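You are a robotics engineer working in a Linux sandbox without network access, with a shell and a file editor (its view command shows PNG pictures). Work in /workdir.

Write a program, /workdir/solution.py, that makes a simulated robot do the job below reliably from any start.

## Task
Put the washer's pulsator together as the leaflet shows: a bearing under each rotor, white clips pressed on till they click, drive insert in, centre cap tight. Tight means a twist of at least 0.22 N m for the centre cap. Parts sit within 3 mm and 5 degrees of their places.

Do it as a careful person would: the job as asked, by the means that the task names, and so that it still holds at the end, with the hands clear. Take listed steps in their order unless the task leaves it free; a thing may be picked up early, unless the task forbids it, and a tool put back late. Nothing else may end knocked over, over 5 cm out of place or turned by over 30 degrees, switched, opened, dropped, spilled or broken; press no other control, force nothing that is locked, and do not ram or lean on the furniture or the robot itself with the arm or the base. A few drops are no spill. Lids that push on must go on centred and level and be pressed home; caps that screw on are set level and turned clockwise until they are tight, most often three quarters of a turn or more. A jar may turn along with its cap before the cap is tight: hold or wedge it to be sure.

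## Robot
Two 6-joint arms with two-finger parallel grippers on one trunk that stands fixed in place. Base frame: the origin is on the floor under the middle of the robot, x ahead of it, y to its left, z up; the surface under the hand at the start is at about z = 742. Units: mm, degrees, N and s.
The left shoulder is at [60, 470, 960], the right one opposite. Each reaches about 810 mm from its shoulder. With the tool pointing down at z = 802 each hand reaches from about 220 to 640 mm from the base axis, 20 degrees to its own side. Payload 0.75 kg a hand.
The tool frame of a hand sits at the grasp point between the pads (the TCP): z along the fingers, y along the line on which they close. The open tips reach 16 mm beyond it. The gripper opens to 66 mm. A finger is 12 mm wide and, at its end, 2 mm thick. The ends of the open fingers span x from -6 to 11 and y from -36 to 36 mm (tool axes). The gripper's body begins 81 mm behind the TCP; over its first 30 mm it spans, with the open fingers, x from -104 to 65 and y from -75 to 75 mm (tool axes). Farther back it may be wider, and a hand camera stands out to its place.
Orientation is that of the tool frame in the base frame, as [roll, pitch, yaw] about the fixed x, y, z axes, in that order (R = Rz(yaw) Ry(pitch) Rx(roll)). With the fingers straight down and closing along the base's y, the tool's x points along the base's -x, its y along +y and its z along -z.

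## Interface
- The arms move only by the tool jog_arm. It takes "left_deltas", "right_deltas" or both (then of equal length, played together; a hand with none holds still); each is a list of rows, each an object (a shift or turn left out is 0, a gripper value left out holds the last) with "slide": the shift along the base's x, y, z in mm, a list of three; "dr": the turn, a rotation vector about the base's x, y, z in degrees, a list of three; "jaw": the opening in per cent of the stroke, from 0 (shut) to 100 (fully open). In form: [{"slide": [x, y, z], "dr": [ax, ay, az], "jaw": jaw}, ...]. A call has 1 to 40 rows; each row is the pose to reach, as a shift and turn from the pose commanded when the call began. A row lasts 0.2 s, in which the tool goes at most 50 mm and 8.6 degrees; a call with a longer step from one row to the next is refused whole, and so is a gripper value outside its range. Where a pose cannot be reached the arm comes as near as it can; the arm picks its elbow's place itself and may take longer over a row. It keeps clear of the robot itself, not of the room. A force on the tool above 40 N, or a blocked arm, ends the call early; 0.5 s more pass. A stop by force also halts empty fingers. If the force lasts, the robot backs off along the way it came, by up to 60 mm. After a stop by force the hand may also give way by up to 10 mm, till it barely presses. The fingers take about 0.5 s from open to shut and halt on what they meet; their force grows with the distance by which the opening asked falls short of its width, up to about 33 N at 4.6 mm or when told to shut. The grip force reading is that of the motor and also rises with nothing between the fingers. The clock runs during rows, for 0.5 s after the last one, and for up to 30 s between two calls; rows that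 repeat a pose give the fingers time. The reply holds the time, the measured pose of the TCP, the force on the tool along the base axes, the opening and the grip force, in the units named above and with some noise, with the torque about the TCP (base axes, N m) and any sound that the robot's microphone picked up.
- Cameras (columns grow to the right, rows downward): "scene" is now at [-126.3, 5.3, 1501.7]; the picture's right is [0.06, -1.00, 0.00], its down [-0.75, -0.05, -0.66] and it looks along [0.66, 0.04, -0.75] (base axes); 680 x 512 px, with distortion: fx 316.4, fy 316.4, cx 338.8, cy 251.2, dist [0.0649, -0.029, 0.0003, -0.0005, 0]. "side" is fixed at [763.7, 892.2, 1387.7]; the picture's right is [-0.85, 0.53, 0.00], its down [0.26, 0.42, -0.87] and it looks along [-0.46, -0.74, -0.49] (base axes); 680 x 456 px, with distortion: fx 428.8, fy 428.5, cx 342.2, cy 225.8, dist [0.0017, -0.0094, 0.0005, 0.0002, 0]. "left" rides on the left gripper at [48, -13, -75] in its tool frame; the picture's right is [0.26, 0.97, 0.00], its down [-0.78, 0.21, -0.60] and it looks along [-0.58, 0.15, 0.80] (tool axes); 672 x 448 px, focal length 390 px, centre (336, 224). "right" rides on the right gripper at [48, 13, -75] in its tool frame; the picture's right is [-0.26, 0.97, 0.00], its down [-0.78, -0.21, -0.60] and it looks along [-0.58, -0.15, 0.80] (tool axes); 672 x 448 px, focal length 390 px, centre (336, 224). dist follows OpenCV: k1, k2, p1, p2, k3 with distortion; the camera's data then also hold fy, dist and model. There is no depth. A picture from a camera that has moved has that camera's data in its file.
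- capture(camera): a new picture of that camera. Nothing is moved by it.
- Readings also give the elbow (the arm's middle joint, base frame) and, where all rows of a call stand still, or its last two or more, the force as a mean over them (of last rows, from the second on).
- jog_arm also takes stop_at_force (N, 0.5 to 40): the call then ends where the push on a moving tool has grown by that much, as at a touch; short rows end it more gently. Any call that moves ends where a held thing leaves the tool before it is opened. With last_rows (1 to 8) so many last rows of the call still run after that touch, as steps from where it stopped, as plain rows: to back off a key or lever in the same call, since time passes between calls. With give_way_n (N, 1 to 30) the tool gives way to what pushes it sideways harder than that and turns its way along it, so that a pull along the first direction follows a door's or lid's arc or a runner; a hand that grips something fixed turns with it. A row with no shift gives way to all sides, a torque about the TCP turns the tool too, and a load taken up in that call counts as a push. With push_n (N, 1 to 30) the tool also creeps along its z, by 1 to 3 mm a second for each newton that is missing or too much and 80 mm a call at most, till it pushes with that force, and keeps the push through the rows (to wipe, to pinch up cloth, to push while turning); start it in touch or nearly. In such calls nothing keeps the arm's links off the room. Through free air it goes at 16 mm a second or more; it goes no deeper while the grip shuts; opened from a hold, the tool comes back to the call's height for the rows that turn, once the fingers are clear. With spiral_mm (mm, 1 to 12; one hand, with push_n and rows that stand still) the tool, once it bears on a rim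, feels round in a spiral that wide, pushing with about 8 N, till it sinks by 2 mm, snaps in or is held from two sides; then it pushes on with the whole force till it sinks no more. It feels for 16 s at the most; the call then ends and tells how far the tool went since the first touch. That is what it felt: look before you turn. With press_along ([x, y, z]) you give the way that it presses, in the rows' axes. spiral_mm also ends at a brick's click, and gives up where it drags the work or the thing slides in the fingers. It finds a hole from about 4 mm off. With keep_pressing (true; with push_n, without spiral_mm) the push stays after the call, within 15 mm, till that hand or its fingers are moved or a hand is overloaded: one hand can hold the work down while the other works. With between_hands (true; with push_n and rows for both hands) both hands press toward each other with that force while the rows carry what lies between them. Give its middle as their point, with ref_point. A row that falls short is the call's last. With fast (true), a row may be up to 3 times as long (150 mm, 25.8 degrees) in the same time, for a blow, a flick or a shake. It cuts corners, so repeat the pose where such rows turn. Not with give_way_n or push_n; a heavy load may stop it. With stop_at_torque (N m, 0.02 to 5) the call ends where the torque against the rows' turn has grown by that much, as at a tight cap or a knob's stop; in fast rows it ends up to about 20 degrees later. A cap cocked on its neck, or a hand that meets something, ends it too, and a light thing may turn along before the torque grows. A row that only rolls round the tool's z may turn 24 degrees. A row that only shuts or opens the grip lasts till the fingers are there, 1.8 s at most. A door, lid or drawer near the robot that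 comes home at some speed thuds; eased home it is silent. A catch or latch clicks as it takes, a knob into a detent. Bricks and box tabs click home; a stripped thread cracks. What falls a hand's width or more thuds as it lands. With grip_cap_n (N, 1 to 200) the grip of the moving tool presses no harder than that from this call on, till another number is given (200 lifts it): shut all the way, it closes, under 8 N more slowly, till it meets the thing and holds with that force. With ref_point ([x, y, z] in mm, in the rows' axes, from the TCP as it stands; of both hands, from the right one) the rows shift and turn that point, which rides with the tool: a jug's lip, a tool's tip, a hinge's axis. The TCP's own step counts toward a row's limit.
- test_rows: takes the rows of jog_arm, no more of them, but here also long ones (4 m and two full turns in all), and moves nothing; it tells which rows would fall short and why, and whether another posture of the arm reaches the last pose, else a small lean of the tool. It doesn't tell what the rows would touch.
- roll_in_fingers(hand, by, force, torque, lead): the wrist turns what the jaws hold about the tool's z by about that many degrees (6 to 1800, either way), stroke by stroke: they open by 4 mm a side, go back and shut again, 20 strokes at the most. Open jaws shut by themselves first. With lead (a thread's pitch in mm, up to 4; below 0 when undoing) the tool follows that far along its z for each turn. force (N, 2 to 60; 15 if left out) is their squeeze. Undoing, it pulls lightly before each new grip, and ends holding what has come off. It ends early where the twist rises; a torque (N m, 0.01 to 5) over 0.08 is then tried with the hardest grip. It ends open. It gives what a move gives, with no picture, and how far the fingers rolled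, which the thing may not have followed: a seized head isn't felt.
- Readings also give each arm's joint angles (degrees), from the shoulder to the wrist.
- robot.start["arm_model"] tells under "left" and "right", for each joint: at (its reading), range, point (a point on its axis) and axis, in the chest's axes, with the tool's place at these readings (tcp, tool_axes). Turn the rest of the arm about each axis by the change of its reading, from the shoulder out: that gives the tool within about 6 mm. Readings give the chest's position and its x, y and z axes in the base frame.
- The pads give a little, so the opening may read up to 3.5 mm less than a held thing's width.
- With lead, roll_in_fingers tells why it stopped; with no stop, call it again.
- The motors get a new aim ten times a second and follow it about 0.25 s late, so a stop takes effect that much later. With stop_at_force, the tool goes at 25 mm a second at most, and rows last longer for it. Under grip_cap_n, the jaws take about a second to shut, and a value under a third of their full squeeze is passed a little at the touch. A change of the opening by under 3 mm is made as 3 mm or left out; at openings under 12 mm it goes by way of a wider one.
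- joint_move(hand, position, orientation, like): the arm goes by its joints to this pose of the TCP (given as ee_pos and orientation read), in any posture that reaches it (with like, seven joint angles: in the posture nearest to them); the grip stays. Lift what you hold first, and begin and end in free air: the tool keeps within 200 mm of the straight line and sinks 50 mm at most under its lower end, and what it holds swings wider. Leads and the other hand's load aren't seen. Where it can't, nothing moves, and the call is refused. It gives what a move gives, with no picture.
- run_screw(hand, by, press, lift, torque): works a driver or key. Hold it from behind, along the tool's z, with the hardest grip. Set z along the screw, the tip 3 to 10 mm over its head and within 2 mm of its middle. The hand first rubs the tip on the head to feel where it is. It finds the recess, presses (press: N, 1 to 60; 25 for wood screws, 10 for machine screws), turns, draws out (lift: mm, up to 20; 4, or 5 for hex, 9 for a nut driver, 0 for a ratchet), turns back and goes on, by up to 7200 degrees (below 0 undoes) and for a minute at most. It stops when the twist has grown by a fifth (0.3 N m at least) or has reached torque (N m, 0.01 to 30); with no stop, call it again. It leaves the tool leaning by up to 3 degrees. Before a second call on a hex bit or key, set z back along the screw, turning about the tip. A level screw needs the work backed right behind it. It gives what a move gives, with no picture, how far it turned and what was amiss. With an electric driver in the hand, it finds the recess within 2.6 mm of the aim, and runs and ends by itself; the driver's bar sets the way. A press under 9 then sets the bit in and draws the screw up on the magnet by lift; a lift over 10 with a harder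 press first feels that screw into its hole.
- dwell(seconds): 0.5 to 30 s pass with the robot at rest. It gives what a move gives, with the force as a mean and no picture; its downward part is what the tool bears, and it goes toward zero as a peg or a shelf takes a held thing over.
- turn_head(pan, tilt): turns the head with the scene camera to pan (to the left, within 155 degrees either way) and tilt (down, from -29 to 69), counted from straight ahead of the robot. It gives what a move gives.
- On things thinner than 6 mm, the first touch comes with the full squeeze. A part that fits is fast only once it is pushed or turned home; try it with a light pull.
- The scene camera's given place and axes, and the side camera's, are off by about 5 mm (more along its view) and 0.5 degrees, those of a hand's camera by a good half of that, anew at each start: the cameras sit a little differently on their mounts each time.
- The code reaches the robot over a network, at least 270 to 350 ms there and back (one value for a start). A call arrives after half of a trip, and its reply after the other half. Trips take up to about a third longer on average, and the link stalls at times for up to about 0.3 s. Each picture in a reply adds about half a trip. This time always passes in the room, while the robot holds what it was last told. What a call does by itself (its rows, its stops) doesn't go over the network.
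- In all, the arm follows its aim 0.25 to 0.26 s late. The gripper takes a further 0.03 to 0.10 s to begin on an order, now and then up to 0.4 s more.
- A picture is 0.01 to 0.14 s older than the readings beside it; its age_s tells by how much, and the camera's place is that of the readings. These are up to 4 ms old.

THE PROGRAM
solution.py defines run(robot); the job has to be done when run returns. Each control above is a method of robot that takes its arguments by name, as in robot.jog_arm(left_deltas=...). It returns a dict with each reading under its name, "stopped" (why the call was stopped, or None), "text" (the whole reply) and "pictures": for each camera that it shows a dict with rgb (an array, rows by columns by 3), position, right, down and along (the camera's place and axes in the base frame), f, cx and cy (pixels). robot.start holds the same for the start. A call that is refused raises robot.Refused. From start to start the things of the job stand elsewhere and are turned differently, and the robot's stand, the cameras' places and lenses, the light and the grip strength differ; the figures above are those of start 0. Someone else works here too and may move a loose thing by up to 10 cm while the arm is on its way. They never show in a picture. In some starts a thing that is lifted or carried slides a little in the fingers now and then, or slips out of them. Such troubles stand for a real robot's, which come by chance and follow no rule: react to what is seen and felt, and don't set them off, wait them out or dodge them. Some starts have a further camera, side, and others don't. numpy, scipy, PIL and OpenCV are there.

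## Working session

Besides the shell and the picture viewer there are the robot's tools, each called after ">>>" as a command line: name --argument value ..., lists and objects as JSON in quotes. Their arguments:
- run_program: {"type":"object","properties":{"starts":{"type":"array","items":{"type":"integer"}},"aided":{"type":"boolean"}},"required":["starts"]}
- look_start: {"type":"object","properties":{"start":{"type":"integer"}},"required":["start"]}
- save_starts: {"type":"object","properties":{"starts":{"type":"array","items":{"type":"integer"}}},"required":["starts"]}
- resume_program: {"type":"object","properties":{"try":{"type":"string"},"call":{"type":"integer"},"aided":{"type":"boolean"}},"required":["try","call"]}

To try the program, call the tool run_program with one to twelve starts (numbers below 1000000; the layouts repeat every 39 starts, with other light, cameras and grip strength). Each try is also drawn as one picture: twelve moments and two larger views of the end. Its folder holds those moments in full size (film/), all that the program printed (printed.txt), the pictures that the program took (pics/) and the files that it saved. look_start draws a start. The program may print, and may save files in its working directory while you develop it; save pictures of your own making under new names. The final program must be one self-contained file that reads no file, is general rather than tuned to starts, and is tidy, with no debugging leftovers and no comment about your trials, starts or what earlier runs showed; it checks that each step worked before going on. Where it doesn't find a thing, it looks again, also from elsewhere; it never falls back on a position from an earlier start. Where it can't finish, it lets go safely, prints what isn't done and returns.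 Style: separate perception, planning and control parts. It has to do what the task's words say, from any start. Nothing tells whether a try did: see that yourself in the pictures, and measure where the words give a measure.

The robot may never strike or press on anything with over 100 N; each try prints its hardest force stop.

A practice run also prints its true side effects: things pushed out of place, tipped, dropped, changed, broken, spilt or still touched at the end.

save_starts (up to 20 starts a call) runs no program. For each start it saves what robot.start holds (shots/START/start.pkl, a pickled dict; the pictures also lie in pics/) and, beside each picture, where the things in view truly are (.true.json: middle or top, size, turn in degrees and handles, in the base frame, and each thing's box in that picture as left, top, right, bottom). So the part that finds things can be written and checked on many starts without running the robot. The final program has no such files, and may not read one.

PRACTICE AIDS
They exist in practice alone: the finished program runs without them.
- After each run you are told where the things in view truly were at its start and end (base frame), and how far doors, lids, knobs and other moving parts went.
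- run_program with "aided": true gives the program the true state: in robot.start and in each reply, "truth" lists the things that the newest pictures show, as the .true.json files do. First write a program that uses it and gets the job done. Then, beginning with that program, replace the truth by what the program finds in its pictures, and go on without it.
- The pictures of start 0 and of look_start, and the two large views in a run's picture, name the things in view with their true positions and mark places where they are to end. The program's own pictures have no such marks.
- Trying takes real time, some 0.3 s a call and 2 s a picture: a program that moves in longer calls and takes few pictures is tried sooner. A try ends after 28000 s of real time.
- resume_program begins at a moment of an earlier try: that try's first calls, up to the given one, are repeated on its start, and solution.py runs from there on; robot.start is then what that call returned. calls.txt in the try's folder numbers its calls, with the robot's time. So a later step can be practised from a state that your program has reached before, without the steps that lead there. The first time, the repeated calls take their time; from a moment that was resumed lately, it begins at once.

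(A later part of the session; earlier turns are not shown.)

```bash
cd /workdir && cmp solution.py dev/solution_043.py && echo same && ls runs/043_start403 | head && cat runs/043_start403/printed.txt | cut -c1-200 | head -60 && wc -l runs/043_start403/calls.txt && ls runs/043_start403/pics | wc -l
```

```text
same
calls.txt
film
film.png
pics
printed.txt
solution.py
left clip: the clip has turned too far in the fingers
left clip: the clip has turned too far in the fingers
left clip: the clip is no longer where it was
left clip: the clip has turned too far in the fingers
left clip: the clip has turned too far in the fingers
left clip: the clip has turned too far in the fingers
left clip: the clip has turned too far in the fingers
left clip: the clip has turned too far in the fingers
left clip: the clip has turned too far in the fingers
1166 runs/043_start403/calls.txt
390
```

```bash
cd /workdir && cat src/80_fit.py
```

```text
@dataclass
class Hold:
    """A part in a hand; its pose is in the tool's frame."""

    arm: Arm
    kind: Kind
    pose: Pose
    gap: float
    engaged: bool = False   # it may be caught on its seat, and must not be lifted

    @property
    def lasts(self):
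        return self.arm.opening > min(self.gap, self.kind.grip_width) - 4

    def look(self):
        """Takes a picture, and measures anew how the part sits in the fingers."""
        if not self.lasts:
            raise Trouble(f"the {self.kind.name} slipped out of the fingers")
        view = self.arm.look()
        self.pose = find_in_fingers(self.kind, view, self.pose)
        return view


class Fitter:
    """Takes the parts to their seats and makes them fast."""

    HARDEST_PUSH, HARDEST_READING = 36.0, 34.0
    TWIST_GRIP, TIGHT_TWIST = 25.0, 0.3

    def __init__(self, workplace):
        self.place = workplace
        self.hold = None
        self.pulled = False
        self.hint = SHOULDER["right"] + (400, 150, -200)     # where a missing part is looked for first

    # ---- Carrying ----

    def draw_work_nearer(self):
        """If something is hard to reach, clears the board's way and slides the work a little toward the robot, once."""
        place = self.place
        for attempt in range(4):
            try:
                if attempt:
                    self.recover()
                place.search(KINDS, self.hint)
                point = hard_to_reach(place.room())
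                plan = point is not None and plan_pull(place.room(), point)
                if self.pulled or not plan or any(map(place.missing, KINDS)):
                    return
                for part in in_boards_way(place.room(), plan[2]):
                    transfer = plan_putting_by(place.room(part), part)
                    if transfer is None:
                        return
                    log('== put by', part.kind.name, transfer.grip.side, transfer.grip.lean, transfer.cost, G['t'])  #dev
                    self.pick(transfer)
                    self.set_down(transfer.end.pose)
                return self._pull(*plan)
            except Trouble as trouble:
                print(f"drawing the work nearer: {trouble}")
                log('TROUBLE', trouble)  #dev
        self.recover()

    def _pull(self, side, tool, shift):
        """Grips a peg and slides the work by it; then finds the disc anew."""
        arm, grip, way = self.place.arms[side], self.place.disc.inverse() @ tool, unit(shift)
        self.place.travel(arm, tool.shifted(Z * 40), opening=30)
        arm.come_down(self._sight_disc(arm, arm.look) @ grip, FINGERTIPS, 1.5)
        arm.set_opening(0, rest=2)
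        goal, self.pulled = arm.target.shifted(shift), True
        with suppress(Trouble):
            for pose in straight_path(arm.target, goal.shifted(way * 15), 4):
                if arm.opening < 5 or (goal.p - arm.pose.p) @ way < 3:
                    break
                arm.follow([pose], trim=False, push=way * 8)
                log('pull', arm.opening, arm.pose.p - goal.p, arm.pose.p - pose.p, arm.force)  #dev
        self.recover()
        self.place.find_disc()
        self.place.search(KINDS, self.hint)

    def bring(self, seat):
        """Leaves a part resting on its seat."""
        transfer = self._find_part(seat)
        for _ in range(5):
            log('==', seat.name, transfer.grip.side, transfer.grip.lean, transfer.cost, transfer.final, G['t'])  #dev
            self.pick(transfer)
            end = transfer.end.pose.spun(transfer.end.spin)
            if transfer.final:
                return self.set_on(seat, self.place.disc.R.T @ end.R)
            transfer = self._choose([self.set_down(end)], seat)
            if transfer is None:
                break
        raise Trouble(f"the {seat.kind.name} could not be turned the right way up")

    def _find_part(self, seat):
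        """The first transfer of a part for this seat; if none is known within reach, it looks afresh."""
        for first_look in (True, False):
            self.place.search([seat.kind], self.hint)
            transfer = self._choose([part for part in self.place.loose if part.kind is seat.kind], seat)
            if transfer:
                return transfer
            if first_look and not self.place.missing(seat.kind):
                self.draw_work_nearer()
            self.place.loose = [part for part in self.place.loose if part.kind is not seat.kind]
        raise DeadEnd(f"no {seat.kind.name} was found within reach")

    def _choose(self, parts, seat):
        """The best transfer of one of these parts, or None; one that has fallen on the disc goes first."""
        goal = self.place.disc @ seat.pose(seat.resting)
        parts = [part for part in parts if ground_level(self.place.disc.inverse() @ part.pose.p) >= 0] or parts
        for regrips in (0, 3):
            best = cheapest(filter(None, (plan_transfer(self.place.room(part), part, goal, regrips) for part in parts)))
            if best and best.cost < REGRIP_COST:
                break
        return best

    def pick(self, transfer):
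        part, grip, arm = transfer.part, transfer.grip, self.place.arms[transfer.grip.side]

        def grasp():
            return part.pose.spun(transfer.start.spin) @ grip.tool

        self.hint = part.pose.p
        self.place.travel(arm, stand_off(grasp()), opening=STROKE)
        self.place.loose.remove(part)
        part = find_again(part, arm.look(), 15)
        for attempt in range(4):
            if part is None:
                break
            arm.line(stand_off(grasp(), 14), step=10, opening=grip.width + 14, trim=attempt == 0)
            arm.creep(grasp(), step=3.5)
            if not self.place.room().hides_fingertips(grasp()):
                part = find_again(part, arm.look(), 4)
            log('grasp miss', part and arm.pose.inverse() @ grasp().p)  #dev
            if part and (np.abs(arm.pose.inverse() @ (grasp() @ FINGERTIPS) - FINGERTIPS) < (2.2, 4.0, 1.7)).all():
                break
            if attempt < 3:
                arm.make_up_for(np.minimum(arm.miss(FINGERTIPS), (9, 9, 3)))
        if part is None:
            raise Trouble(f"the {grip.kind.name} is no longer where it was")
        arm.set_opening(0, rest=2)
        log('gap', arm.opening)  #dev
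        if not -4.5 < arm.opening - grip.width < 2.5:
            raise Trouble(f"the fingers did not close on the {grip.kind.name}")
        held = arm.pose.inverse() @ part.pose.spun(transfer.start.spin)
        self.hold = Hold(arm, part.kind, Pose(held.p * (1, 0, 1), swing(held.R @ grip.tool.R[:, 1], Y) @ held.R), arm.opening)
        arm.line(arm.target.shifted(Z * 25), step=6)
        self.hold.look()

    def release(self):
        """Lets go without stirring the part, and draws back."""
        arm, self.hold = self.hold.arm, None
        arm.relax()
        arm.set_opening(arm.opening + 9, rest=3)
        arm.line(arm.target.shifted(unit(Z - arm.target.axis) * 30), step=6)

    def set_down(self, pose):
        """Puts the held part on the board, and returns it as it has come to lie."""
        arm, kind = self.hold.arm, self.hold.kind
        self.place.travel(arm, (pose @ self.hold.pose.inverse()).shifted(Z * 16))
        self.hint = pose.p
        self.hold.look()
        tool = pose @ self.hold.pose.inverse()
        arm.creep(tool.shifted(Z * 6))
        arm.creep(tool.shifted(Z * -8), step=2.0, give=2.5)
        self.release()
        part = self.place.inspect(pose.p, [kind])
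        if part is None:
            raise Trouble(f"the {kind.name} did not stay where it was put")
        self.place.loose.append(part)
        return part

    # ---- Seating ----

    def _sight_disc(self, arm, look):
        """The disc as the hand sees it from where it is, or else from a little higher."""
        for _ in range(3):
            disc = self.place.sight_disc(look())
            if disc is not None:
                return disc
            arm.line(stand_off(arm.target, 25))
        raise DiscLost("the disc is no longer where it was")

    def set_on(self, seat, axes):
        """Centres the held part over its seat, with these axes in the disc's frame, and lowers it till it is in."""
        hold, arm, link = self.hold, self.hold.arm, self.place.link

        def tool_at(level):
            return disc @ Pose(seat.pose(level).p, axes) @ hold.pose.inverse()

        def level_now():
            return (disc.inverse() @ arm.pose @ hold.pose).p[2] - seat.kind.height / 2

        def wants_push(push):
            if seat.kind is CLIP:
                return not link.snapped and (push < 9 or level_now() < seat.entered)
            return push < 9 and (seat.kind is BEARING or level_now() > seat.resting + 1)

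        disc, drift, link.snapped = self.place.disc, np.zeros(3), False
        self.place.travel(arm, tool_at(max(seat.mouth + 20, 42)))
        self.hint = disc @ seat.place
        for offset in [np.zeros(3)] * 2 + list(circle(1.2, 0, 5)):
            disc = self._sight_disc(arm, hold.look)
            seated = tool_at(seat.resting)
            if stretch(arm.side, seated) > 598 or min(self.place.room().clearance(seated, arm.opening)) < -2:
                raise Trouble(f"the {seat.kind.name} has turned too far in the fingers")
            foot = tool_at(0).inverse() @ (disc @ seat.place)
            arm.come_down(tool_at(seat.mouth + 3).shifted(offset - drift), foot, 0.8)
            hold.engaged = True
            arm.creep(arm.target.shifted(Z * (seat.resting - seat.mouth - 7)), give=3.0)
            drift = np.clip(arm.miss(foot), -1.5, 1.5) * (0.7, 0.7, 0)
            log('lowered', level_now(), arm.force, (arm.pose @ foot - disc @ seat.place)[:2])  #dev
            for push in filter(wants_push, (4.0, 8.0, 11.0, 14.0)):
                arm.press(tool_at(level_now()).shifted(offset), -Z * push)
                log('nudged', push, level_now(), arm.force, (arm.pose @ foot - disc @ seat.place)[:2])  #dev
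            if level_now() < seat.entered or link.snapped:
                return self.release()
            arm.look(); log('MISSED', true_on(seat))  #dev
            hold.engaged = False
            arm.relax()
            arm.line(tool_at(seat.mouth + 18), step=5)
        raise Trouble(f"the {seat.name} did not go in")

    def press_home(self, seat, level):
        """Presses a part down from that level with the fingertips, in strokes that each begin well centred.

        A part that sticks is rocked free by strokes to either side of its middle.
        """
        kind, disc, link = seat.kind, self.place.disc, self.place.link

        def top(level):
            return disc @ (seat.place + Z * (level + kind.height))

        def level_now():
            return (disc.inverse() @ (arm.pose @ contact))[2] - kind.height

        def stroke(offset):
            """Pushes ever harder till the part is home (True), or it sticks, or the fingertips stray."""
            arm.come_down(tool.shifted(top(level + 3) + offset), contact, 1.0)
            arm.creep(arm.target.shifted(Z * -3))
            push, settled = 6.0, 0
            while push <= self.HARDEST_PUSH and norm(arm.force) < self.HARDEST_READING:
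                before = level_now()
                arm.press(tool.shifted(top(before) + offset), (0.1 * outward - Z) * push)
                log('press', push, level_now(), arm.force @ rot(Z * heading(outward)), ((arm.pose @ contact - top(0)) @ rot(Z * heading(outward)))[:2])  #dev
                stuck = before - level_now() < 0.7
                settled += stuck and push > 11 and level_now() < seat.home + 2
                if link.snapped if kind is CLIP else settled == 2:
                    return True
                if norm(arm.pose @ contact - top(level_now()) - offset) > 2.5 and level_now() < level - 2:
                    break
                push += 2 * stuck
            return kind is not CLIP and settled > 0

        plan = plan_press(self.place.room(self.place.fitted.get(seat)), kind, top(level), top(seat.home))
        if plan is None:
            raise Trouble(f"no hand can press on the {seat.name}")
        arm, tool = self.place.arms[plan[0]], plan[1]
        contact, across = tool.inverse().p, np.cross(tool.R[:, 1], Z)
        outward = unit((top(0) - SHOULDER[arm.side]) * (1, 1, 0))
        across *= np.copysign(1, across @ outward)
        self.place.travel(arm, tool.shifted(top(level + 22)), opening=kind.press_opening)
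        log('pressing', arm.side, angle_between(tool.axis, -Z), across @ outward)  #dev
        short = vain = 0
        while vain < 5:
            disc = self._sight_disc(arm, arm.look)
            home = stroke(-across * (-1) ** short * min(1.5 * short, 3.5))
            arm.relax()
            gain, level = level - level_now(), min(level, level_now())
            log('STROKE', short, level, gain, home)  #dev
            short, vain = (short + 1) * (gain < 3), (vain + 1) * (gain < 0.8)
            arm.line(arm.target.shifted(Z * 25), step=8, trim=False)
            if home:
                return

    def screw_tight(self, seat, level):
        """Turns the cap clockwise till, in two strokes running, the twist rises well over that of the earlier ones."""
        disc = self.place.disc
        plan = plan_strokes(self.place.room(self.place.fitted.get(seat)), disc @ seat.pose(2.0))
        if plan is None:
            raise Trouble("no hand can turn the centre cap")
        grip, spins = plan
        arm = self.place.arms[grip.side]

        def tool_at(spin, level=3.5):
            return disc @ seat.pose(level).spun(spin) @ grip.tool

        self.place.travel(arm, tool_at(spins[0], 40), opening=STROKE)
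        disc = self._sight_disc(arm, arm.look)
        arm.creep(tool_at(spins[0]), step=6)
        steps = np.array_split(spins[1:], len(spins) // 3)
        free_twists, was_tight = np.full(len(steps), 0.2), False
        for _ in range(int(1600 / (spins[0] - spins[-1])) + 3):
            arm.set_opening(0, rest=2, grip_cap_n=self.TWIST_GRIP)
            log('stroke', arm.opening, arm.pose.p - arm.target.p)  #dev
            if abs(arm.opening - CAP.grip_width) > 5:
                raise Trouble("the fingers did not close on the centre cap")
            for i, step in enumerate(steps):
                arm.follow([tool_at(spin) for spin in step], trim=False, rest=0, push=-Z * 3)
                twist = (arm.torque + np.cross(arm.pose.p - disc.p, arm.force) / 1000)[2]
                log('  twist', twist, arm.force, arm.pose.p - arm.target.p, (arm.planned - arm.q)[5])  #dev
                free_twists[i] = min(free_twists[i], twist)
                tight = twist > free_twists[i] + self.TIGHT_TWIST
                if tight:
                    break
            arm.relax()
            arm.set_opening(STROKE, grip_cap_n=200)
            if tight and was_tight and i < 3:
                return arm.line(arm.target.shifted(Z * 35), step=8)
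            was_tight = tight
            arm.follow([tool_at(spin) for spin in np.linspace(step[-1], spins[0], 2 * i + 3)])
        raise Trouble("the centre cap did not get tight")

    # ---- The whole step ----

    def recover(self):
        """Empties the hands and lifts them clear."""
        if self.hold:
            self.hint = self.hold.arm.pose.p
            if self.hold.engaged or not self.hold.lasts:
                self.hold = None
        for arm in self.place.arms.values():
            if arm.side not in self.place.parked:
                arm.relax()
                if not self.hold:
                    arm.set_opening(arm.opening + 10, rest=3, grip_cap_n=200)
                arm.line(arm.target.shifted(unit(Z - arm.target.axis) * 30), step=8)
        if self.hold:
            spot = plan_set_down(self.place.room(), self.hold.arm.side, self.hold.kind, self.hold.pose)
            if spot is NOWHERE:
                raise Trouble(f"there is no room to put the {self.hold.kind.name} down")
            self.set_down(spot.pose)

    def _make_fast(self, seat, level):
        """Screws or presses a part home from that level, if it needs that, and sees that it is home."""
        def is_home():
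            return level is not None and level < seat.home + 1.5 and (seat.kind is not CLIP or self.place.link.snapped)

        if seat.kind is CAP or not is_home():
            (self.screw_tight if seat.kind is CAP else self.press_home)(seat, level)
            level = self.place.examine(seat)
        if not is_home():
            raise Trouble(f"the {seat.name} is not home")

    def fit(self, seat):
        """Gets a part home on its seat; after a trouble it looks how things stand, and goes on from there."""
        trouble, self.place.link.snapped = None, False
        for _ in range(10):
            try:
                if trouble:
                    self.recover()
                if isinstance(trouble, DiscLost):
                    self.place.find_disc()
                level = self.place.examine(seat) if trouble else None
                if level is None:
                    self.bring(seat)
                    level = self.place.examine(seat)
                if level is None:
                    raise Trouble(f"the {seat.name} did not stay on its seat")
                return self._make_fast(seat, level)
            except DeadEnd:
                raise
            except Trouble as error:
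                trouble = error
                print(f"{seat.name}: {trouble}")
                log('TROUBLE', trouble)  #dev
        raise Trouble(f"the {seat.name} could not be fitted")


def run(robot):
    workplace, todo = Workplace(robot), list(SEATS)
    fitter = Fitter(workplace)
    try:
        workplace.find_disc()
        fitter.draw_work_nearer()
        while todo:
            fitter.fit(todo[0])
            todo.pop(0)
    except Trouble as trouble:
        print(f"Stopped: {trouble}. Not done: {', '.join(seat.name for seat in todo)}.")
        with suppress(Trouble):
            fitter.recover()
    finish(workplace, todo)  #dev
    with suppress(Trouble):
        workplace.park()
```

```bash
cd /workdir && cat src/40_plan.py
```

```text
# ======================================================================================
# Planning
# ======================================================================================

HAND_CORNERS = np.array([(x, y * mirror, z) for mirror in (1, -1) for x, y, z in (
    (65, 35, -78), (30, 75, -81), (-35, 75, -81), (-104, 35, -103), (-104, 35, -145), (65, 35, -125),
    (35, 75, -125), (-35, 75, -125), (35, 35, -230), (-35, 35, -230))], float)
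HAND_FACES = np.unique(ConvexHull(HAND_CORNERS).equations.round(4), axis=0)
TIP_CORNERS = np.array([(x, y, 0.0) for x in (-1, 1) for y in (-1, 1)])
PLATE_FRONT, PLATE_TOP = 182.0, 835.0     # of the plate that carries the arms
TRAVEL_LEVEL = 80.0
EASY_REACH, PULL_LENGTH = 704.0, 38.0


def straight_path(start, goal, step):
    shift, turn = start.gap_to(goal)
    count = int(max(shift / step, turn / min(7.0, step)) - 0.01) + 1
    return [start.toward(goal, (i + 1) / count) for i in range(count)]


def stand_off(tool, distance=40.0):
    return tool.shifted(-tool.axis * distance)


def fixed_obstacles():
    """Points of the disc's frame on disc, pegs, ribs, board's edge, and on what stands at the back of the bench."""
    depth, width = BOARD_HALF
    edge = ([(x, y, BOARD_TOP) for x in (-depth, depth) for y in np.arange(-width, width, 5)]
            + [(x, y, BOARD_TOP) for y in (-width, width) for x in np.arange(-depth, depth, 5)])
    leaflet = [(238 + 0.4 * up, y, BENCH_TOP + up) for up in range(0, 281, 28) for y in range(-240, 241, 40)]
    laundry = [(x, y, BENCH_TOP + 65) for x in (240, 280, 320) for y in range(-600, 601, 40) if abs(y) > 250]
    return np.vstack([circle(DISC_RADIUS, 0.0, 160), circle(HUB_RADIUS, HUB_TOP, 24), RIBS, edge, leaflet, laundry]
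                     + [peg + circle(4, z, 4) for peg in PEGS for z in (15, PEG_SHOULDER, PEG_TOP)]
                     + [pin + circle(4, 12, 4) for pin in BOARD_PINS])


class Room:
    """What a hand has to keep clear of."""

    FIXED = fixed_obstacles()
    ROBOT = np.vstack([[(x, y, PLATE_TOP) for x in (130, PLATE_FRONT) for y in range(-600, 601, 30)]]
                      + [SHOULDER[side] + circle(85, -60.0, 16) for side in SIDES])

    def __init__(self, disc, parts):
        self.disc, self.to_disc, self.parts = disc, disc.inverse(), parts
        self.points = np.vstack([disc @ self.FIXED, self.ROBOT] + [part.pose @ part.kind.hull for part in parts])

    def clearance(self, tool, opening):
        """Free space around the fingers and around the rest of the hand."""
        points = tool.inverse() @ self.points[((self.points - tool.p) ** 2).sum(1) < 250 ** 2]
        near = points[points[:, 2] > -81]
        near[:, 1] = np.abs(near[:, 1])
        fingers = outside_finger(near, 1, opening).max(1).min(initial=50)
        body = (points @ HAND_FACES[:, :3].T + HAND_FACES[:, 3]).max(1).min(initial=50)
        corners = self.to_disc @ (tool @ HAND_CORNERS)
        tips = self.to_disc @ (tool @ (FINGERTIPS + TIP_CORNERS * (5, opening / 2 + 2, 0)))
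        return (min(fingers, 2 * (tips[:, 2] - ground_level(tips)).min()),
                min(body, (corners[:, 2] - ground_level(corners, 8.0)).min()))

    def in_sight(self, eye, points):
        """Which points are hidden from an eye by neither the robot's own plate nor the disc."""
        def passing(height):
            return points + (eye - points) * (height - points[..., 2:]) / (eye - points)[..., 2:]

        past_disc = np.linalg.norm(passing(self.disc.p[2]) - self.disc.p, axis=-1) > DISC_RADIUS + 8
        return (passing(PLATE_TOP)[..., 0] > PLATE_FRONT + 12) & (past_disc | (points[..., 2] > self.disc.p[2] - 3))

    def hides_fingertips(self, tool):
        """Whether something stands between a hand's camera and its fingertips."""
        sight = tool @ np.linspace((48, 0, -75), (18, 0, -14), 10)
        return np.linalg.norm(self.points - sight[:, None], axis=2).min() < 12

    def crowding(self, tool, opening):
        """Cost of a pose for its nearness to things."""
        fingers, body = self.clearance(tool, opening)
        if fingers < 1.5 or body < 4:
            return np.inf
        return max(0, 6 - fingers) ** 2 / 10 + max(0, 20 - body) ** 2 / 150 + 10 * (body < 6)


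def strain(side, tool, pressing=False):
    """Cost of a pose for its nearness to the ends of the arm's reach and joints; their very ends are a last resort."""
    reach = stretch(side, tool)
    if reach > 590:
        return np.inf
    q = inverse(side, tool)
    spare = np.array([((64 if pressing else 67.5) - q[1]) / 8, (168 - q[2]) / 25, (120 - abs(q[3])) / 50,
                      (q[4] - 16) / 20, (119 - q[4]) / 10, (166 - abs(q[5])) / 5, (590 - reach) / 35])
    return np.inf if spare.min() < -0.28 else float((np.maximum(1 - spare, 0) ** 2).sum() + 25 * (spare.min() < 0))


def grazing(tool):
    """Cost of a pose for how flatly the hand's camera looks at the fingertips."""
    return (max(0, angle_between(tool.R @ (-0.44, 0, 0.9), -Z) - 55) / 10) ** 2


@dataclass(frozen=True)
class Grip:
    """A way to hold a part: the fingers lean from its axis, and come from its top or from below."""

    side: str
    kind: Kind
    lean: int
    from_below: bool = False
    on_corners: bool = False
    short: bool = False     # the fingertips stop short of its axis, which reaches farther but holds less well

    @property
    def width(self):
        wide = self.on_corners or (self.from_below and not self.kind.six_sided)
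        return 2 * self.kind.radius if wide else self.kind.grip_width

    @property
    def cost(self):
        return ((self.lean + 12) / 35) ** 2 + 2 * self.on_corners + 30 * self.short

    @cached_property
    def tool(self):
        """The tool's pose in the part's frame."""
        axes = hand_axes(30 * self.on_corners, self.lean)
        level = max(self.kind.grip_level, 1.2 + 5 * abs(axes[2, 0]) - self.kind.height / 2)
        tool = Pose(Z * level - X * 5 * self.short - axes @ FINGERTIPS, axes)
        if self.from_below and self.kind is ROTOR:      # by the rim of its thin plate
            tool = Pose(Z * 10 - axes @ (FINGERTIPS - Z * 6), axes)
        return UPSIDE_DOWN @ tool if self.from_below else tool


@dataclass
class Stance:
    """A part's pose, and the spin about its axis from which a grip takes it there."""

    cost: float
    pose: Pose = None
    spin: float = 0.0


LEANS = range(-90, 91, 5)
NOWHERE = Stance(np.inf)
REGRIP_COST = 6.0


def cheapest(options, default=None):
    return min(options, key=lambda option: option.cost, default=default)


def stances(room, kind, poses, spare):
    """For each grip that can hold a part at one of these poses, with the fingers that much wider, the best stance."""
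    best = {}
    grips = [Grip(side, kind, lean, from_below, on_corners) for side, lean, from_below, on_corners
             in product(SIDES, LEANS, (False, True), {False, kind.six_sided})]
    grips += [replace(grip, short=True) for grip in grips if 40 <= grip.lean <= 55 and not grip.on_corners]
    for pose, grip in product(poses, grips):
        tilt = angle_between(pose.axis, -Z if grip.from_below else Z)
        if abs(tilt - abs(grip.lean)) > 60:
            continue
        for spin in range(0, 360, 60 if kind.six_sided else 30 if tilt > 80 else 15):
            tool = pose.spun(spin) @ grip.tool
            cost = strain(grip.side, tool) if tool.axis[2] < -0.5 else np.inf
            if cost < np.inf:
                cost += 12 * tool.R[2, 1] ** 2 + strain(grip.side, tool.shifted(Z * 50)) / 4 + grazing(tool)
            if cost < best.get(grip, NOWHERE).cost:
                cost += room.crowding(tool, min(STROKE, grip.width + spare))
                if cost < np.inf and tool.axis[2] > -0.9:
                    cost += room.crowding(stand_off(tool), STROKE) + 20 * room.hides_fingertips(tool)
                best[grip] = cheapest([best.get(grip, NOWHERE), Stance(cost, pose, spin)])
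    return {grip: stance for grip, stance in best.items() if stance.cost < np.inf}


def free_spots(room, kind, tilt):
    """Poses on the board, well away from other things, in which a part can be set down at that tilt."""
    others = [(room.disc.p, DISC_RADIUS - 15)] + [(pin, 12.0) for pin in room.disc @ BOARD_PINS]
    others += [(part.pose.p, part.kind.radius + 5) for part in room.parts]
    front = kind.radius + (30 if tilt else 10) - BOARD_HALF[0]
    spots = [room.disc @ np.array([x, y * mirror, BOARD_TOP + kind.rest_height(tilt)]) for mirror in (1, -1) for x, y in (
        (front, 95), (front, 135), (-70, 168), (front, 280), (-50, 265), (-50, 350), (30, 175), (30, 290))]
    return [Pose(spot, rot(Z * yaw) @ rot(Y * tilt)) for spot in spots for yaw in range(0, 360, 30 if tilt else 360)
            if all(norm((spot - middle)[:2]) > kind.radius + radius + 20 for middle, radius in others)]


@dataclass
class Transfer:
    """One pick and place; cost counts those that have to follow it as well."""

    cost: float
    part: Part
    grip: Grip
    start: Stance
    end: Stance
    final: bool


def plan_transfer(room, part, goal, regrips):
    """The first transfer of the best way to a goal with up to that many regrips, by either arm; or None.

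    Between two transfers the part rests on the board: upright, or tilted if it has to be turned over.
    """
    kind = part.kind
    finals = stances(room, kind, [goal, goal @ UPSIDE_DOWN] if kind.two_way else [goal], 9)
    ends = {grip: stance for grip, stance in finals.items() if not grip.short}
    if regrips:
        tilts = (0, *kind.halfway) if part.pose.axis[2] < 0.5 else (0,)
        rests = [stances(room, kind, [spot], 14) for tilt in tilts for spot in free_spots(room, kind, tilt)]
        for _ in range(regrips):
            onward = [min((stance.cost + grip.cost + ends.get(grip, NOWHERE).cost for grip, stance in rest.items()),
                          default=np.inf) for rest in rests]
            for rest, more in zip(rests, onward):
                for grip, stance in rest.items():
                    ends[grip] = cheapest([ends.get(grip, NOWHERE), replace(stance, cost=stance.cost + REGRIP_COST + more)])
    best = cheapest(Transfer(start.cost + grip.cost + ends[grip].cost, part, grip, start, ends[grip],
                             ends[grip] is finals.get(grip))
                    for grip, start in stances(room, kind, [part.pose], 12).items() if grip in ends)
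    if best and best.cost < np.inf:
        return best
    return plan_putting_by(room, part) if regrips and finals else None


def plan_putting_by(room, part):
    """The transfer of a part to any free spot on the board; or None."""
    starts = stances(room, part.kind, [part.pose], 12)
    for grip in sorted(starts, key=lambda grip: grip.cost + starts[grip].cost):
        spot = plan_set_down(room, grip.side, part.kind, grip.tool.inverse())
        if spot.cost < 8:
            return Transfer(3 * REGRIP_COST + starts[grip].cost + spot.cost, part, grip, starts[grip], spot, False)
    return None


def plan_set_down(room, side, kind, held):
    """A stance on the board for a part that is held in any way, as near as may be to one in which it rests."""
    best, rests = NOWHERE, [tilt for tilt in kind.tilts + (180,) if tilt % 90 == 0]
    for spot, facing, lean in product(free_spots(room, kind, 0), range(0, 360, 45), range(-55, 56, 5)):
        axes = hand_axes(facing, lean) @ held.R
        tilt = angle_between(axes[:, 2], Z)
        pose = Pose(spot.p + Z * (kind.rest_height(tilt) - kind.height / 2), axes)
        cost = min(abs(tilt - rest) for rest in rests) / 5 + tilt / 90 + ((room.to_disc @ spot.p)[0] < -100)
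        if cost < best.cost:
            cost += strain(side, pose @ held.inverse())
        if cost < best.cost:
            cost += room.crowding(pose @ held.inverse(), min(STROKE, 2 * kind.radius + 12))
            best = cheapest([best, Stance(cost, pose)])
    return best


def hard_to_reach(room):
    """The far peg if it is hard to reach, or else a part that no hand could take late in the job; or None."""
    far = room.disc @ PEGS[0]
    if min(norm((far - shoulder)[:2]) for shoulder in SHOULDER.values()) > EASY_REACH:
        return far
    fitted = [Part(seat.kind, room.disc @ seat.pose(seat.home)) for seat in SEATS]
    for part in room.parts:
        others = Room(room.disc, fitted + [other for other in room.parts if other is not part])
        if cheapest(stances(others, part.kind, [part.pose], 12).values(), NOWHERE).cost > 15:
            return part.pose.p
    return None


def in_boards_way(room, shift):
    """The parts on the bench that the board would come near to if it slid by a shift."""
    def beyond_edge(point):
        return (np.abs(room.to_disc @ point)[:2] - BOARD_HALF).max()

    return [part for part in room.parts if (room.to_disc @ part.pose @ part.kind.hull)[:, 2].min() < BOARD_TOP - 5
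            and beyond_edge(part.pose.p - shift) < min(beyond_edge(part.pose.p) + 5, part.kind.radius + 15)]


def plan_pull(room, point):
    """The arm, its grip on a near peg, and a small shift of the work that brings a point nearer; or None."""
    side = min(SIDES, key=lambda side: norm(SHOULDER[side] - point))
    shift = unit(unit((SHOULDER[side] - point) * (1, 1, 0)) - X) * PULL_LENGTH
    peg = room.disc @ (PEGS[1 + SIDES.index(side)] + Z * 12)
    best = (np.inf, None)
    for facing, lean in product(range(0, 360, 10), range(-40, 21, 5)):
        axes = hand_axes(facing, lean)
        tool = Pose(peg - axes @ FINGERTIPS, axes)
        cost = (wrap(angle_between(axes[:, 1], shift), 180) / 35) ** 2 + (lean / 25) ** 2 + strain(side, tool)
        if cost < best[0]:
            cost += strain(side, tool.shifted(Z * 40)) / 4 + room.crowding(tool, 30)
            best = min(best, (cost, (side, tool, shift)), key=lambda option: option[0])
    return best[1]


def plan_press(room, kind, top, bottom):
    """The arm, and its tool's pose relative to the point it bears on, to press a part's top down between two points."""
    best = (np.inf, None)
    for side, facing, lean in product(SIDES, range(0, 360, 15), range(-48, 49, 8)):
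        axes = hand_axes(facing, lean)
        tool = Pose(-axes @ (FINGERTIPS + X * 4.2 * np.sign(lean)), axes)
        cost = (lean / 25) ** 2 + (lean > 0) / 2 + sum(strain(side, tool.shifted(end), True) for end in (top, bottom))
        if cost < best[0]:
            cost += strain(side, tool.shifted(top + Z * 40)) / 4 + room.crowding(tool.shifted(bottom), kind.press_opening + 8)
            best = min(best, (cost, (side, tool)), key=lambda option: option[0])
    return best[1]


def plan_strokes(room, cap):
    """The grip, and the spins from first to last, of the longest clockwise stroke on the cap; or None."""
    best = (0.0, None)
    for side, lean in product(SIDES, range(-45, 50, 5)):
        grip, stroke, last_roll = Grip(side, CAP, lean), [], 0.0
        for spin in range(720, 0, -5):
            tool = cap.spun(spin) @ grip.tool
            cost = strain(side, tool) + strain(side, tool.shifted(Z * 40)) / 4
            roll = inverse(side, tool)[5]
            free = cost < 1.2 and abs(roll - last_roll) < 30 and cost + room.crowding(tool, STROKE) < 2.5
            stroke, last_roll = stroke[-36:] + [spin] if free else [], roll
            merit = min(len(stroke), 25) + len(stroke) / 3 - abs(lean + 5) / 6
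            if len(stroke) > 4 and merit > best[0]:
                best = (merit, (grip, stroke))
    return best[1]


def plan_view(room, side, near, point, distance, axis, slant, unlike):
    """The cost and the pose of the tool to see a point along a line that is slanted from an axis.

    near is a set of joint angles to stay close to, unlike a list of lines of sight to stay away from.
    """
    mirror = 1 if side == "right" else -1
    eye, along = np.array([48, 13 * mirror, -75]), unit([-0.48, -0.14 * mirror, 0.86])
    best = (np.inf, None)
    for facing, lean, farther in product(range(0, 360, 15), range(-75, 41, 10), (0, 60, 140)):
        axes = hand_axes(facing, lean)
        tool, sight = Pose(point - axes @ (eye + along * (distance + farther)), axes), axes @ along
        cost = (((abs(wrap(angle_between(sight, axis), 180)) - slant) / 15) ** 2 + farther / 40
                + (max(0, angle_between(sight, -Z) - 45) / 8) ** 2 + 6 * any(sight @ other > 0.9 for other in unlike))
        if cost < best[0] and (tool @ FINGERTIPS)[2] > max(room.disc.p[2] + 20, point[2] + 30):
            cost += strain(side, tool) / 2 + 20 * (not room.in_sight(tool @ eye, point))
            if cost < best[0]:
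                cost += norm(inverse(side, tool) - near) / 250
                if cost < best[0] and min(room.clearance(tool, STROKE)) > 20:
                    best = (cost, tool)
    return best


def places_to_search(disc):
    """A grid of points just over bench, board and disc."""
    grid = np.array(list(product(range(-205, 246, 30), range(-495, 571, 30), [0.0])))
    places = disc @ (grid + np.outer(ground_level(grid) + 8, Z))
    return places[places[:, 0] > PLATE_FRONT]


def next_place(places, hint):
    """The place that has the most others around it, with a leaning toward a hint."""
    company = cKDTree(places).query_ball_point(places, 110, return_length=True)
    return places[np.argmax(np.log(company) - np.linalg.norm(places - hint, axis=1) / 150)]


def calibration_poses(side, disc, mount):
    """Tool poses, as unlike as may be, from which the hand's camera sees the disc."""
    outward = heading(disc.p - SHOULDER[side])
    for facing, lean, distance in ((-150, -15, 330), (-150, -30, 220), (-70, 0, 230), (0, 15, 260), (70, 0, 230),
                                   (150, -60, 420), (150, -30, 200)):
        axes = hand_axes(outward + facing, lean)
        tool = Pose(disc.p - axes @ (mount @ (Z * distance)), axes)
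        tool = tool.shifted(Z * max(0, disc.p[2] + 90 - tool.p[2]))
        while stretch(side, tool) > 580:
            tool = tool.shifted(rot(Z * outward) @ X * -5)
        yield tool


def parking_pose(side):
    return Pose(SHOULDER[side] * (1, 1.12, 1) + (190, 0, 10), hand_axes(0, 0))


def plan_travel(room, side, start, goal):
    """Poses, one a row, that lead up from the start, across by the joints and down to the goal."""
    def raised(pose, more=0.0):
        pose = pose.shifted(Z * max(0, room.disc.p[2] + TRAVEL_LEVEL + more - (pose @ FINGERTIPS)[2]))
        wrist = pose.p - pose.axis * HAND - SHOULDER[side]
        return pose.shifted(-unit(wrist) * max(0, norm(wrist) - 594))

    high_start, high_goal = raised(start), raised(goal)
    first, last = inverse(side, high_start), inverse(side, high_goal)
    best = (-np.inf, None)
    for tuck in (0, 50, 100, 160):
        across = [high_start]
        for share in np.linspace(0, 1, int(np.abs(last - first).sum()) + 2):
            pose = forward(side, first + share * (last - first))
            bulge = tuck * np.sin(np.pi * share)
            pose = raised(pose.shifted(-rot(Z * heading(pose.p - SHOULDER[side]))[:, 0] * bulge), bulge / 2)
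            shift, turn = across[-1].gap_to(pose)
            if shift > 28 or turn > 6.8:
                across.append(pose)
        free = min((min(room.clearance(pose, STROKE)) for pose in across[1:]), default=50)
        if free > best[0] + 2:
            best = (free, across[1:])
        if free > 28:
            break
    return straight_path(start, high_start, 20) + best[1] + [high_goal] * 2 + straight_path(high_goal, goal, 15)
```

```bash
cd /workdir && cat src/70_work.py; cat src/25_parts.py
```

```text
class Workplace:
    """What the robot knows of the bench, and the looks by which it learns it."""

    USUAL_HEIGHT = 780.0

    def __init__(self, robot):
        self.link = Link(robot)
        self.calibration = Calibration({side: self.link.read_pose(side).inverse() @ View(robot.start["pictures"][side]).pose
                                        for side in SIDES})
        self.arms = {side: Arm(self.link, side, self.calibration) for side in SIDES}
        self.parked = set()
        self.loose = []
        self.fitted = {}

    disc = property(lambda self: self.calibration.disc)

    def room(self, without=None):
        if self.disc is None:
            return Room(Pose([1500, 0, self.USUAL_HEIGHT + 70]), [])
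        return Room(self.disc, [part for part in self.loose + list(self.fitted.values()) if part is not without])

    def park(self, but=None):
        for side, arm in self.arms.items():
            if arm is not but and side not in self.parked:
                arm.follow(plan_travel(self.room(), side, arm.target, parking_pose(side)))
                self.parked.add(side)

    def travel(self, arm, goal, **options):
        """Takes an arm to a pose, with the other one out of its way."""
        self.park(but=arm)
        self.parked.discard(arm.side)
        arm.follow(plan_travel(self.room(), arm.side, arm.target, goal), rest=3, **options)

    def find_disc(self):
        """Finds the disc from the head, turning it if need be, and calibrates both arms on it."""
        for pan, tilt in ((0, 48), (30, 48), (-30, 48), (0, 62), (0, 35)):
            self.park()
            self.link.call("turn_head", pan=pan, tilt=tilt)
            rough = spot_disc(self.link.view("scene"), self.USUAL_HEIGHT)
            if rough is not None:
                self.calibration.start_at(rough)
                if all(self._calibrate(arm) for arm in self.arms.values()):
                    self.loose = []
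                    self.fitted = {seat: Part(seat.kind, self.disc @ seat.pose(seat.home)) for seat in self.fitted}
                    return
        raise Trouble("the pulsator disc was not found")

    def _calibrate(self, arm):
        views, seen = [], 0
        for tool in calibration_poses(arm.side, self.disc, arm.errors.mount):
            self.travel(arm, tool, opening=STROKE)
            views.append(arm.look())
            camera = camera_over_disc(views[-1], self.disc, 60 if seen < 2 else 30)
            if camera is not None:
                self.calibration.sightings.append((arm.side, arm.q, camera))
                self.calibration.solve()
                seen += 1
        self.calibration.fingertips[arm.side] = find_fingertips(views)
        self.calibration.solve()
        log('calibrated', arm.side, seen, self.disc.p, arm.errors.values)  #dev
        return seen >= 2

    def sight_disc(self, view):
        """The disc's pose as a hand's view shows it, free of that arm's errors; or None. Notes if it has drifted."""
        camera = camera_over_disc(view, self.disc, 15)
        log('sight', *(('none',) if camera is None else rel(view.pose @ camera.inverse(), self.disc)))  #dev
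        if camera is None:
            return None
        seen = view.pose @ camera.inverse()
        drift = (seen.p - self.disc.p) * (1, 1, 0)
        if norm(drift) > 3.5:
            self.calibration.disc = self.disc.shifted(drift)
            for part in self.fitted.values():
                part.pose = part.pose.shifted(drift)
        return seen

    def look_at(self, point, distance, axis=Z, slant=0.0, unlike=()):
        """A view of a point from the hand that can best take it, or None; see plan_view."""
        room, best = self.room(), (np.inf, None, None)
        for side, arm in self.arms.items():
            cost, tool = plan_view(room, side, arm.q, point, distance, axis, slant, unlike)
            best = min(best, (cost + 0.6 * (side in self.parked), tool, arm), key=lambda option: option[0])
        _, tool, arm = best
        if arm is None:
            return None
        self.travel(arm, tool, opening=STROKE)
        return arm.look()

    def missing(self, kind):
        return sum(seat.kind is kind for seat in SEATS) > sum(part.kind is kind for part in self.room().parts)

    def search(self, kinds, hint):
        """Looks over the bench, from a hint outward and twice if need be, till no part of these kinds is missing."""
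        for slant in (0.0, 25.0):
            places = places_to_search(self.disc)
            while len(places) > 12 and any(self.missing(kind) for kind in kinds):
                place = next_place(places, hint)
                view = self.look_at(place, 290, slant=slant)
                log('search', self.disc.inverse() @ place, len(places), view is not None)  #dev
                done = np.linalg.norm(places - place, axis=1) < 50
                if view is not None:
                    done |= (view.shows(places[:, None] + circle(22, 0, 6)).all(1) & self.room().in_sight(view.pose.p, places)
                             & (np.linalg.norm(places - view.pose.p, axis=1) < 450))
                    self._note_new_parts(view, hub_too=slant > 0)
                places = places[~done]

    def _note_new_parts(self, view, hub_too):
        """Inspects what looks like a missing part; the hub, whose socket looks like a small one, only if asked."""
        def is_new(point):
            known = [(part.pose.p, part.kind.radius) for part in self.room().parts if part.kind in kinds]
            if kinds is SMALL and not hub_too:
                known.append((self.disc.p, HUB_RADIUS))
            return all(norm((point - middle)[:2]) > radius + 4 for middle, radius in known)

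        for point, kinds in find_lumps(view, self.disc):
            if is_new(point) and any(self.missing(kind) for kind in kinds):
                suspect = recognise(view, point, self.disc, kinds)
                if suspect and is_new(suspect.pose.p):
                    part = self.inspect(suspect.pose.p, kinds)
                    if part and is_new(part.pose.p) and self.missing(part.kind):
                        self.loose.append(part)

    def inspect(self, point, kinds):
        """The part near a point, seen from close by; or None. Unless it plainly stands, two views have to agree."""
        axis, sights, seen = Z, [], []
        while len(sights) < (5 if seen else 2):
            view = self.look_at(point, 150, axis, 27 + 18 * (1 - abs(axis[2])), sights)
            if view is None:
                break
            sights.append(unit(point - view.pose.p))
            part = recognise(view, point, self.disc, kinds)
            log_part('inspect', part, self.disc)  #dev
            if part:
                point, axis = part.pose.p, part.pose.axis
                agreed = any(same_sighting(part, other) for other in seen)
                end_shown = part.kind is INSERT or abs(axis @ sights[-1]) > 0.45
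                if (agreed and end_shown) or (abs(axis[2]) > 0.999 and part.match > 0.7):
                    return part
                seen.append(part)
        return None

    def examine(self, seat):
        """Looks whether a seat has its part; returns the part's level, or None."""
        point, sights = (self.disc @ seat.pose((seat.home + seat.mouth) / 2)).p, []
        self.fitted[seat] = Part(seat.kind, self.disc @ seat.pose(seat.mouth))
        disc_seen = False
        while len(sights) < 3:
            view = self.look_at(point, 170, slant=42, unlike=sights)
            if view is None:
                break
            sights.append(unit(point - view.pose.p))
            disc = self.sight_disc(view)
            if disc is not None:
                disc_seen, level = True, find_on_seat(seat, view, disc)
                if level is not None:
                    self.fitted[seat].pose = self.disc @ seat.pose(level)
                    return level
        del self.fitted[seat]
        if not disc_seen:
            raise DiscLost("the disc is no longer where it was")
        return None


# ---- The parts -----------------------------------------------------------------------

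@dataclass(frozen=True, eq=False)
class Kind:
    """A kind of part. Its frame lies in its middle, with z up as it is fitted."""

    name: str
    radius: float
    height: float
    grip_width: float
    grip_level: float       # where along z the fingertips take it
    press_opening: float    # at which the fingertips bear on its top
    tilts: tuple            # at which it may come to rest
    outline: Outline
    two_way: bool = False   # both ends are alike
    six_sided: bool = False
    halfway: tuple = (90,)  # tilts at which it is let go while it is being turned over

    @cached_property
    def hull(self):
        """Points on its rims."""
        return np.vstack([circle(self.radius, -self.height / 2, 24), circle(self.radius, -3.0, 24),
                          circle(self.grip_width / 2, self.height / 2, 24)])

    def rest_height(self, tilt):
        """Height of its middle over the ground that it lies on."""
        return -(self.hull @ rot(Y * tilt).T)[:, 2].min() - 1.5 * (self.six_sided and tilt == 90)


INSERT = Kind("drive insert", 11.0, 28.0, 19.0, 7.0, 11.0, (0, 30, 60, 90), Outline(
    turned_edges([(9.6, -14), (11, -12.4), (11, 12.4), (9.6, 14)], (0, 1, 2, 3), sides=6)
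    + hole_edge(5.1, 14, Z) + hole_edge(5.1, -14, -Z)), two_way=True, six_sided=True)
CAP = Kind("centre cap", 27.0, 31.0, 54.0, 0.0, 20.0, (0, 12, 21, 30, 45, 90, 135, 150, 165, 180), Outline(
    turned_edges([(27, -15.5), (27, 11.2), (26.1, 14.5)], (0, 1, 2)) + hole_edge(22.5, -15.5, -Z)))
BEARING = Kind("bearing", 13.0, 8.0, 26.0, -1.0, 15.5, (0, 22, 45, 90), Outline(
    turned_edges([(12.2, -4), (13, -3.2), (13, 3.2), (12.2, 4)], (0, 3)) + hole_edge(6.3, 4, Z) + hole_edge(5.5, 3.2, Z)
    + hole_edge(6.3, -4, -Z) + hole_edge(5.5, -3.2, -Z)), two_way=True)
ROTOR = Kind("rotor", 28.0, 22.0, 22.0, 3.0, 13.0, (0, 20, 40, 143, 180), Outline(
    turned_edges([(28, -11), (28, -8.8)], ()) + turned_edges([(11, -3), (11, 10.5)], (1,))[36:]
    + hole_edge(5.55, 10.5, Z) + hole_edge(5.7, -11, -Z), plate=(26, -10)), halfway=(143, 55))
CLIP_HOLE = hole_edge(3.75, -6.5, -Z)
CLIP = Kind("clip", 10.0, 13.0, 20.0, -1.5, 5.0, (0, 45, 90, 135, 180), Outline(
    turned_edges([(10, -6.5), (10, 5.5), (9.75, 6.4)], (0, 2)) + CLIP_HOLE))
KINDS = (INSERT, CAP, BEARING, ROTOR, CLIP)
UPSIDE_DOWN = Pose(R=rot(Y * 180))


@dataclass(eq=False)
class Part:
    kind: Kind
    pose: Pose
    match: float = 1.0


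@dataclass(frozen=True, eq=False)
class Seat:
    """A part's place on the disc. Its levels are those of the part's foot."""

    name: str
    kind: Kind
    place: np.ndarray
    mouth: float        # where it has to be centred
    entered: float      # below this it has found its way in
    resting: float      # how far it goes in by itself
    home: float

    def pose(self, level):
        return Pose(self.place + Z * (level + self.kind.height / 2))


SEATS = [Seat("drive insert", INSERT, np.zeros(3), HUB_TOP, 8.0, -0.5, -0.5),
         Seat("centre cap", CAP, np.zeros(3), HUB_TOP, 10.2, 8.0, 1.0),
         *(Seat(f"{name} {kind.name}", kind, peg, *levels)
           for kind, *levels in ((BEARING, PEG_SHOULDER, 32.5, 29.0, -0.5), (ROTOR, PEG_SHOULDER, 24.0, 7.5, 8.0),
                                 (CLIP, PEG_TOP, 33.3, 31.0, 30.0))
           for name, peg in zip(("far", "left", "right"), PEGS))]
```

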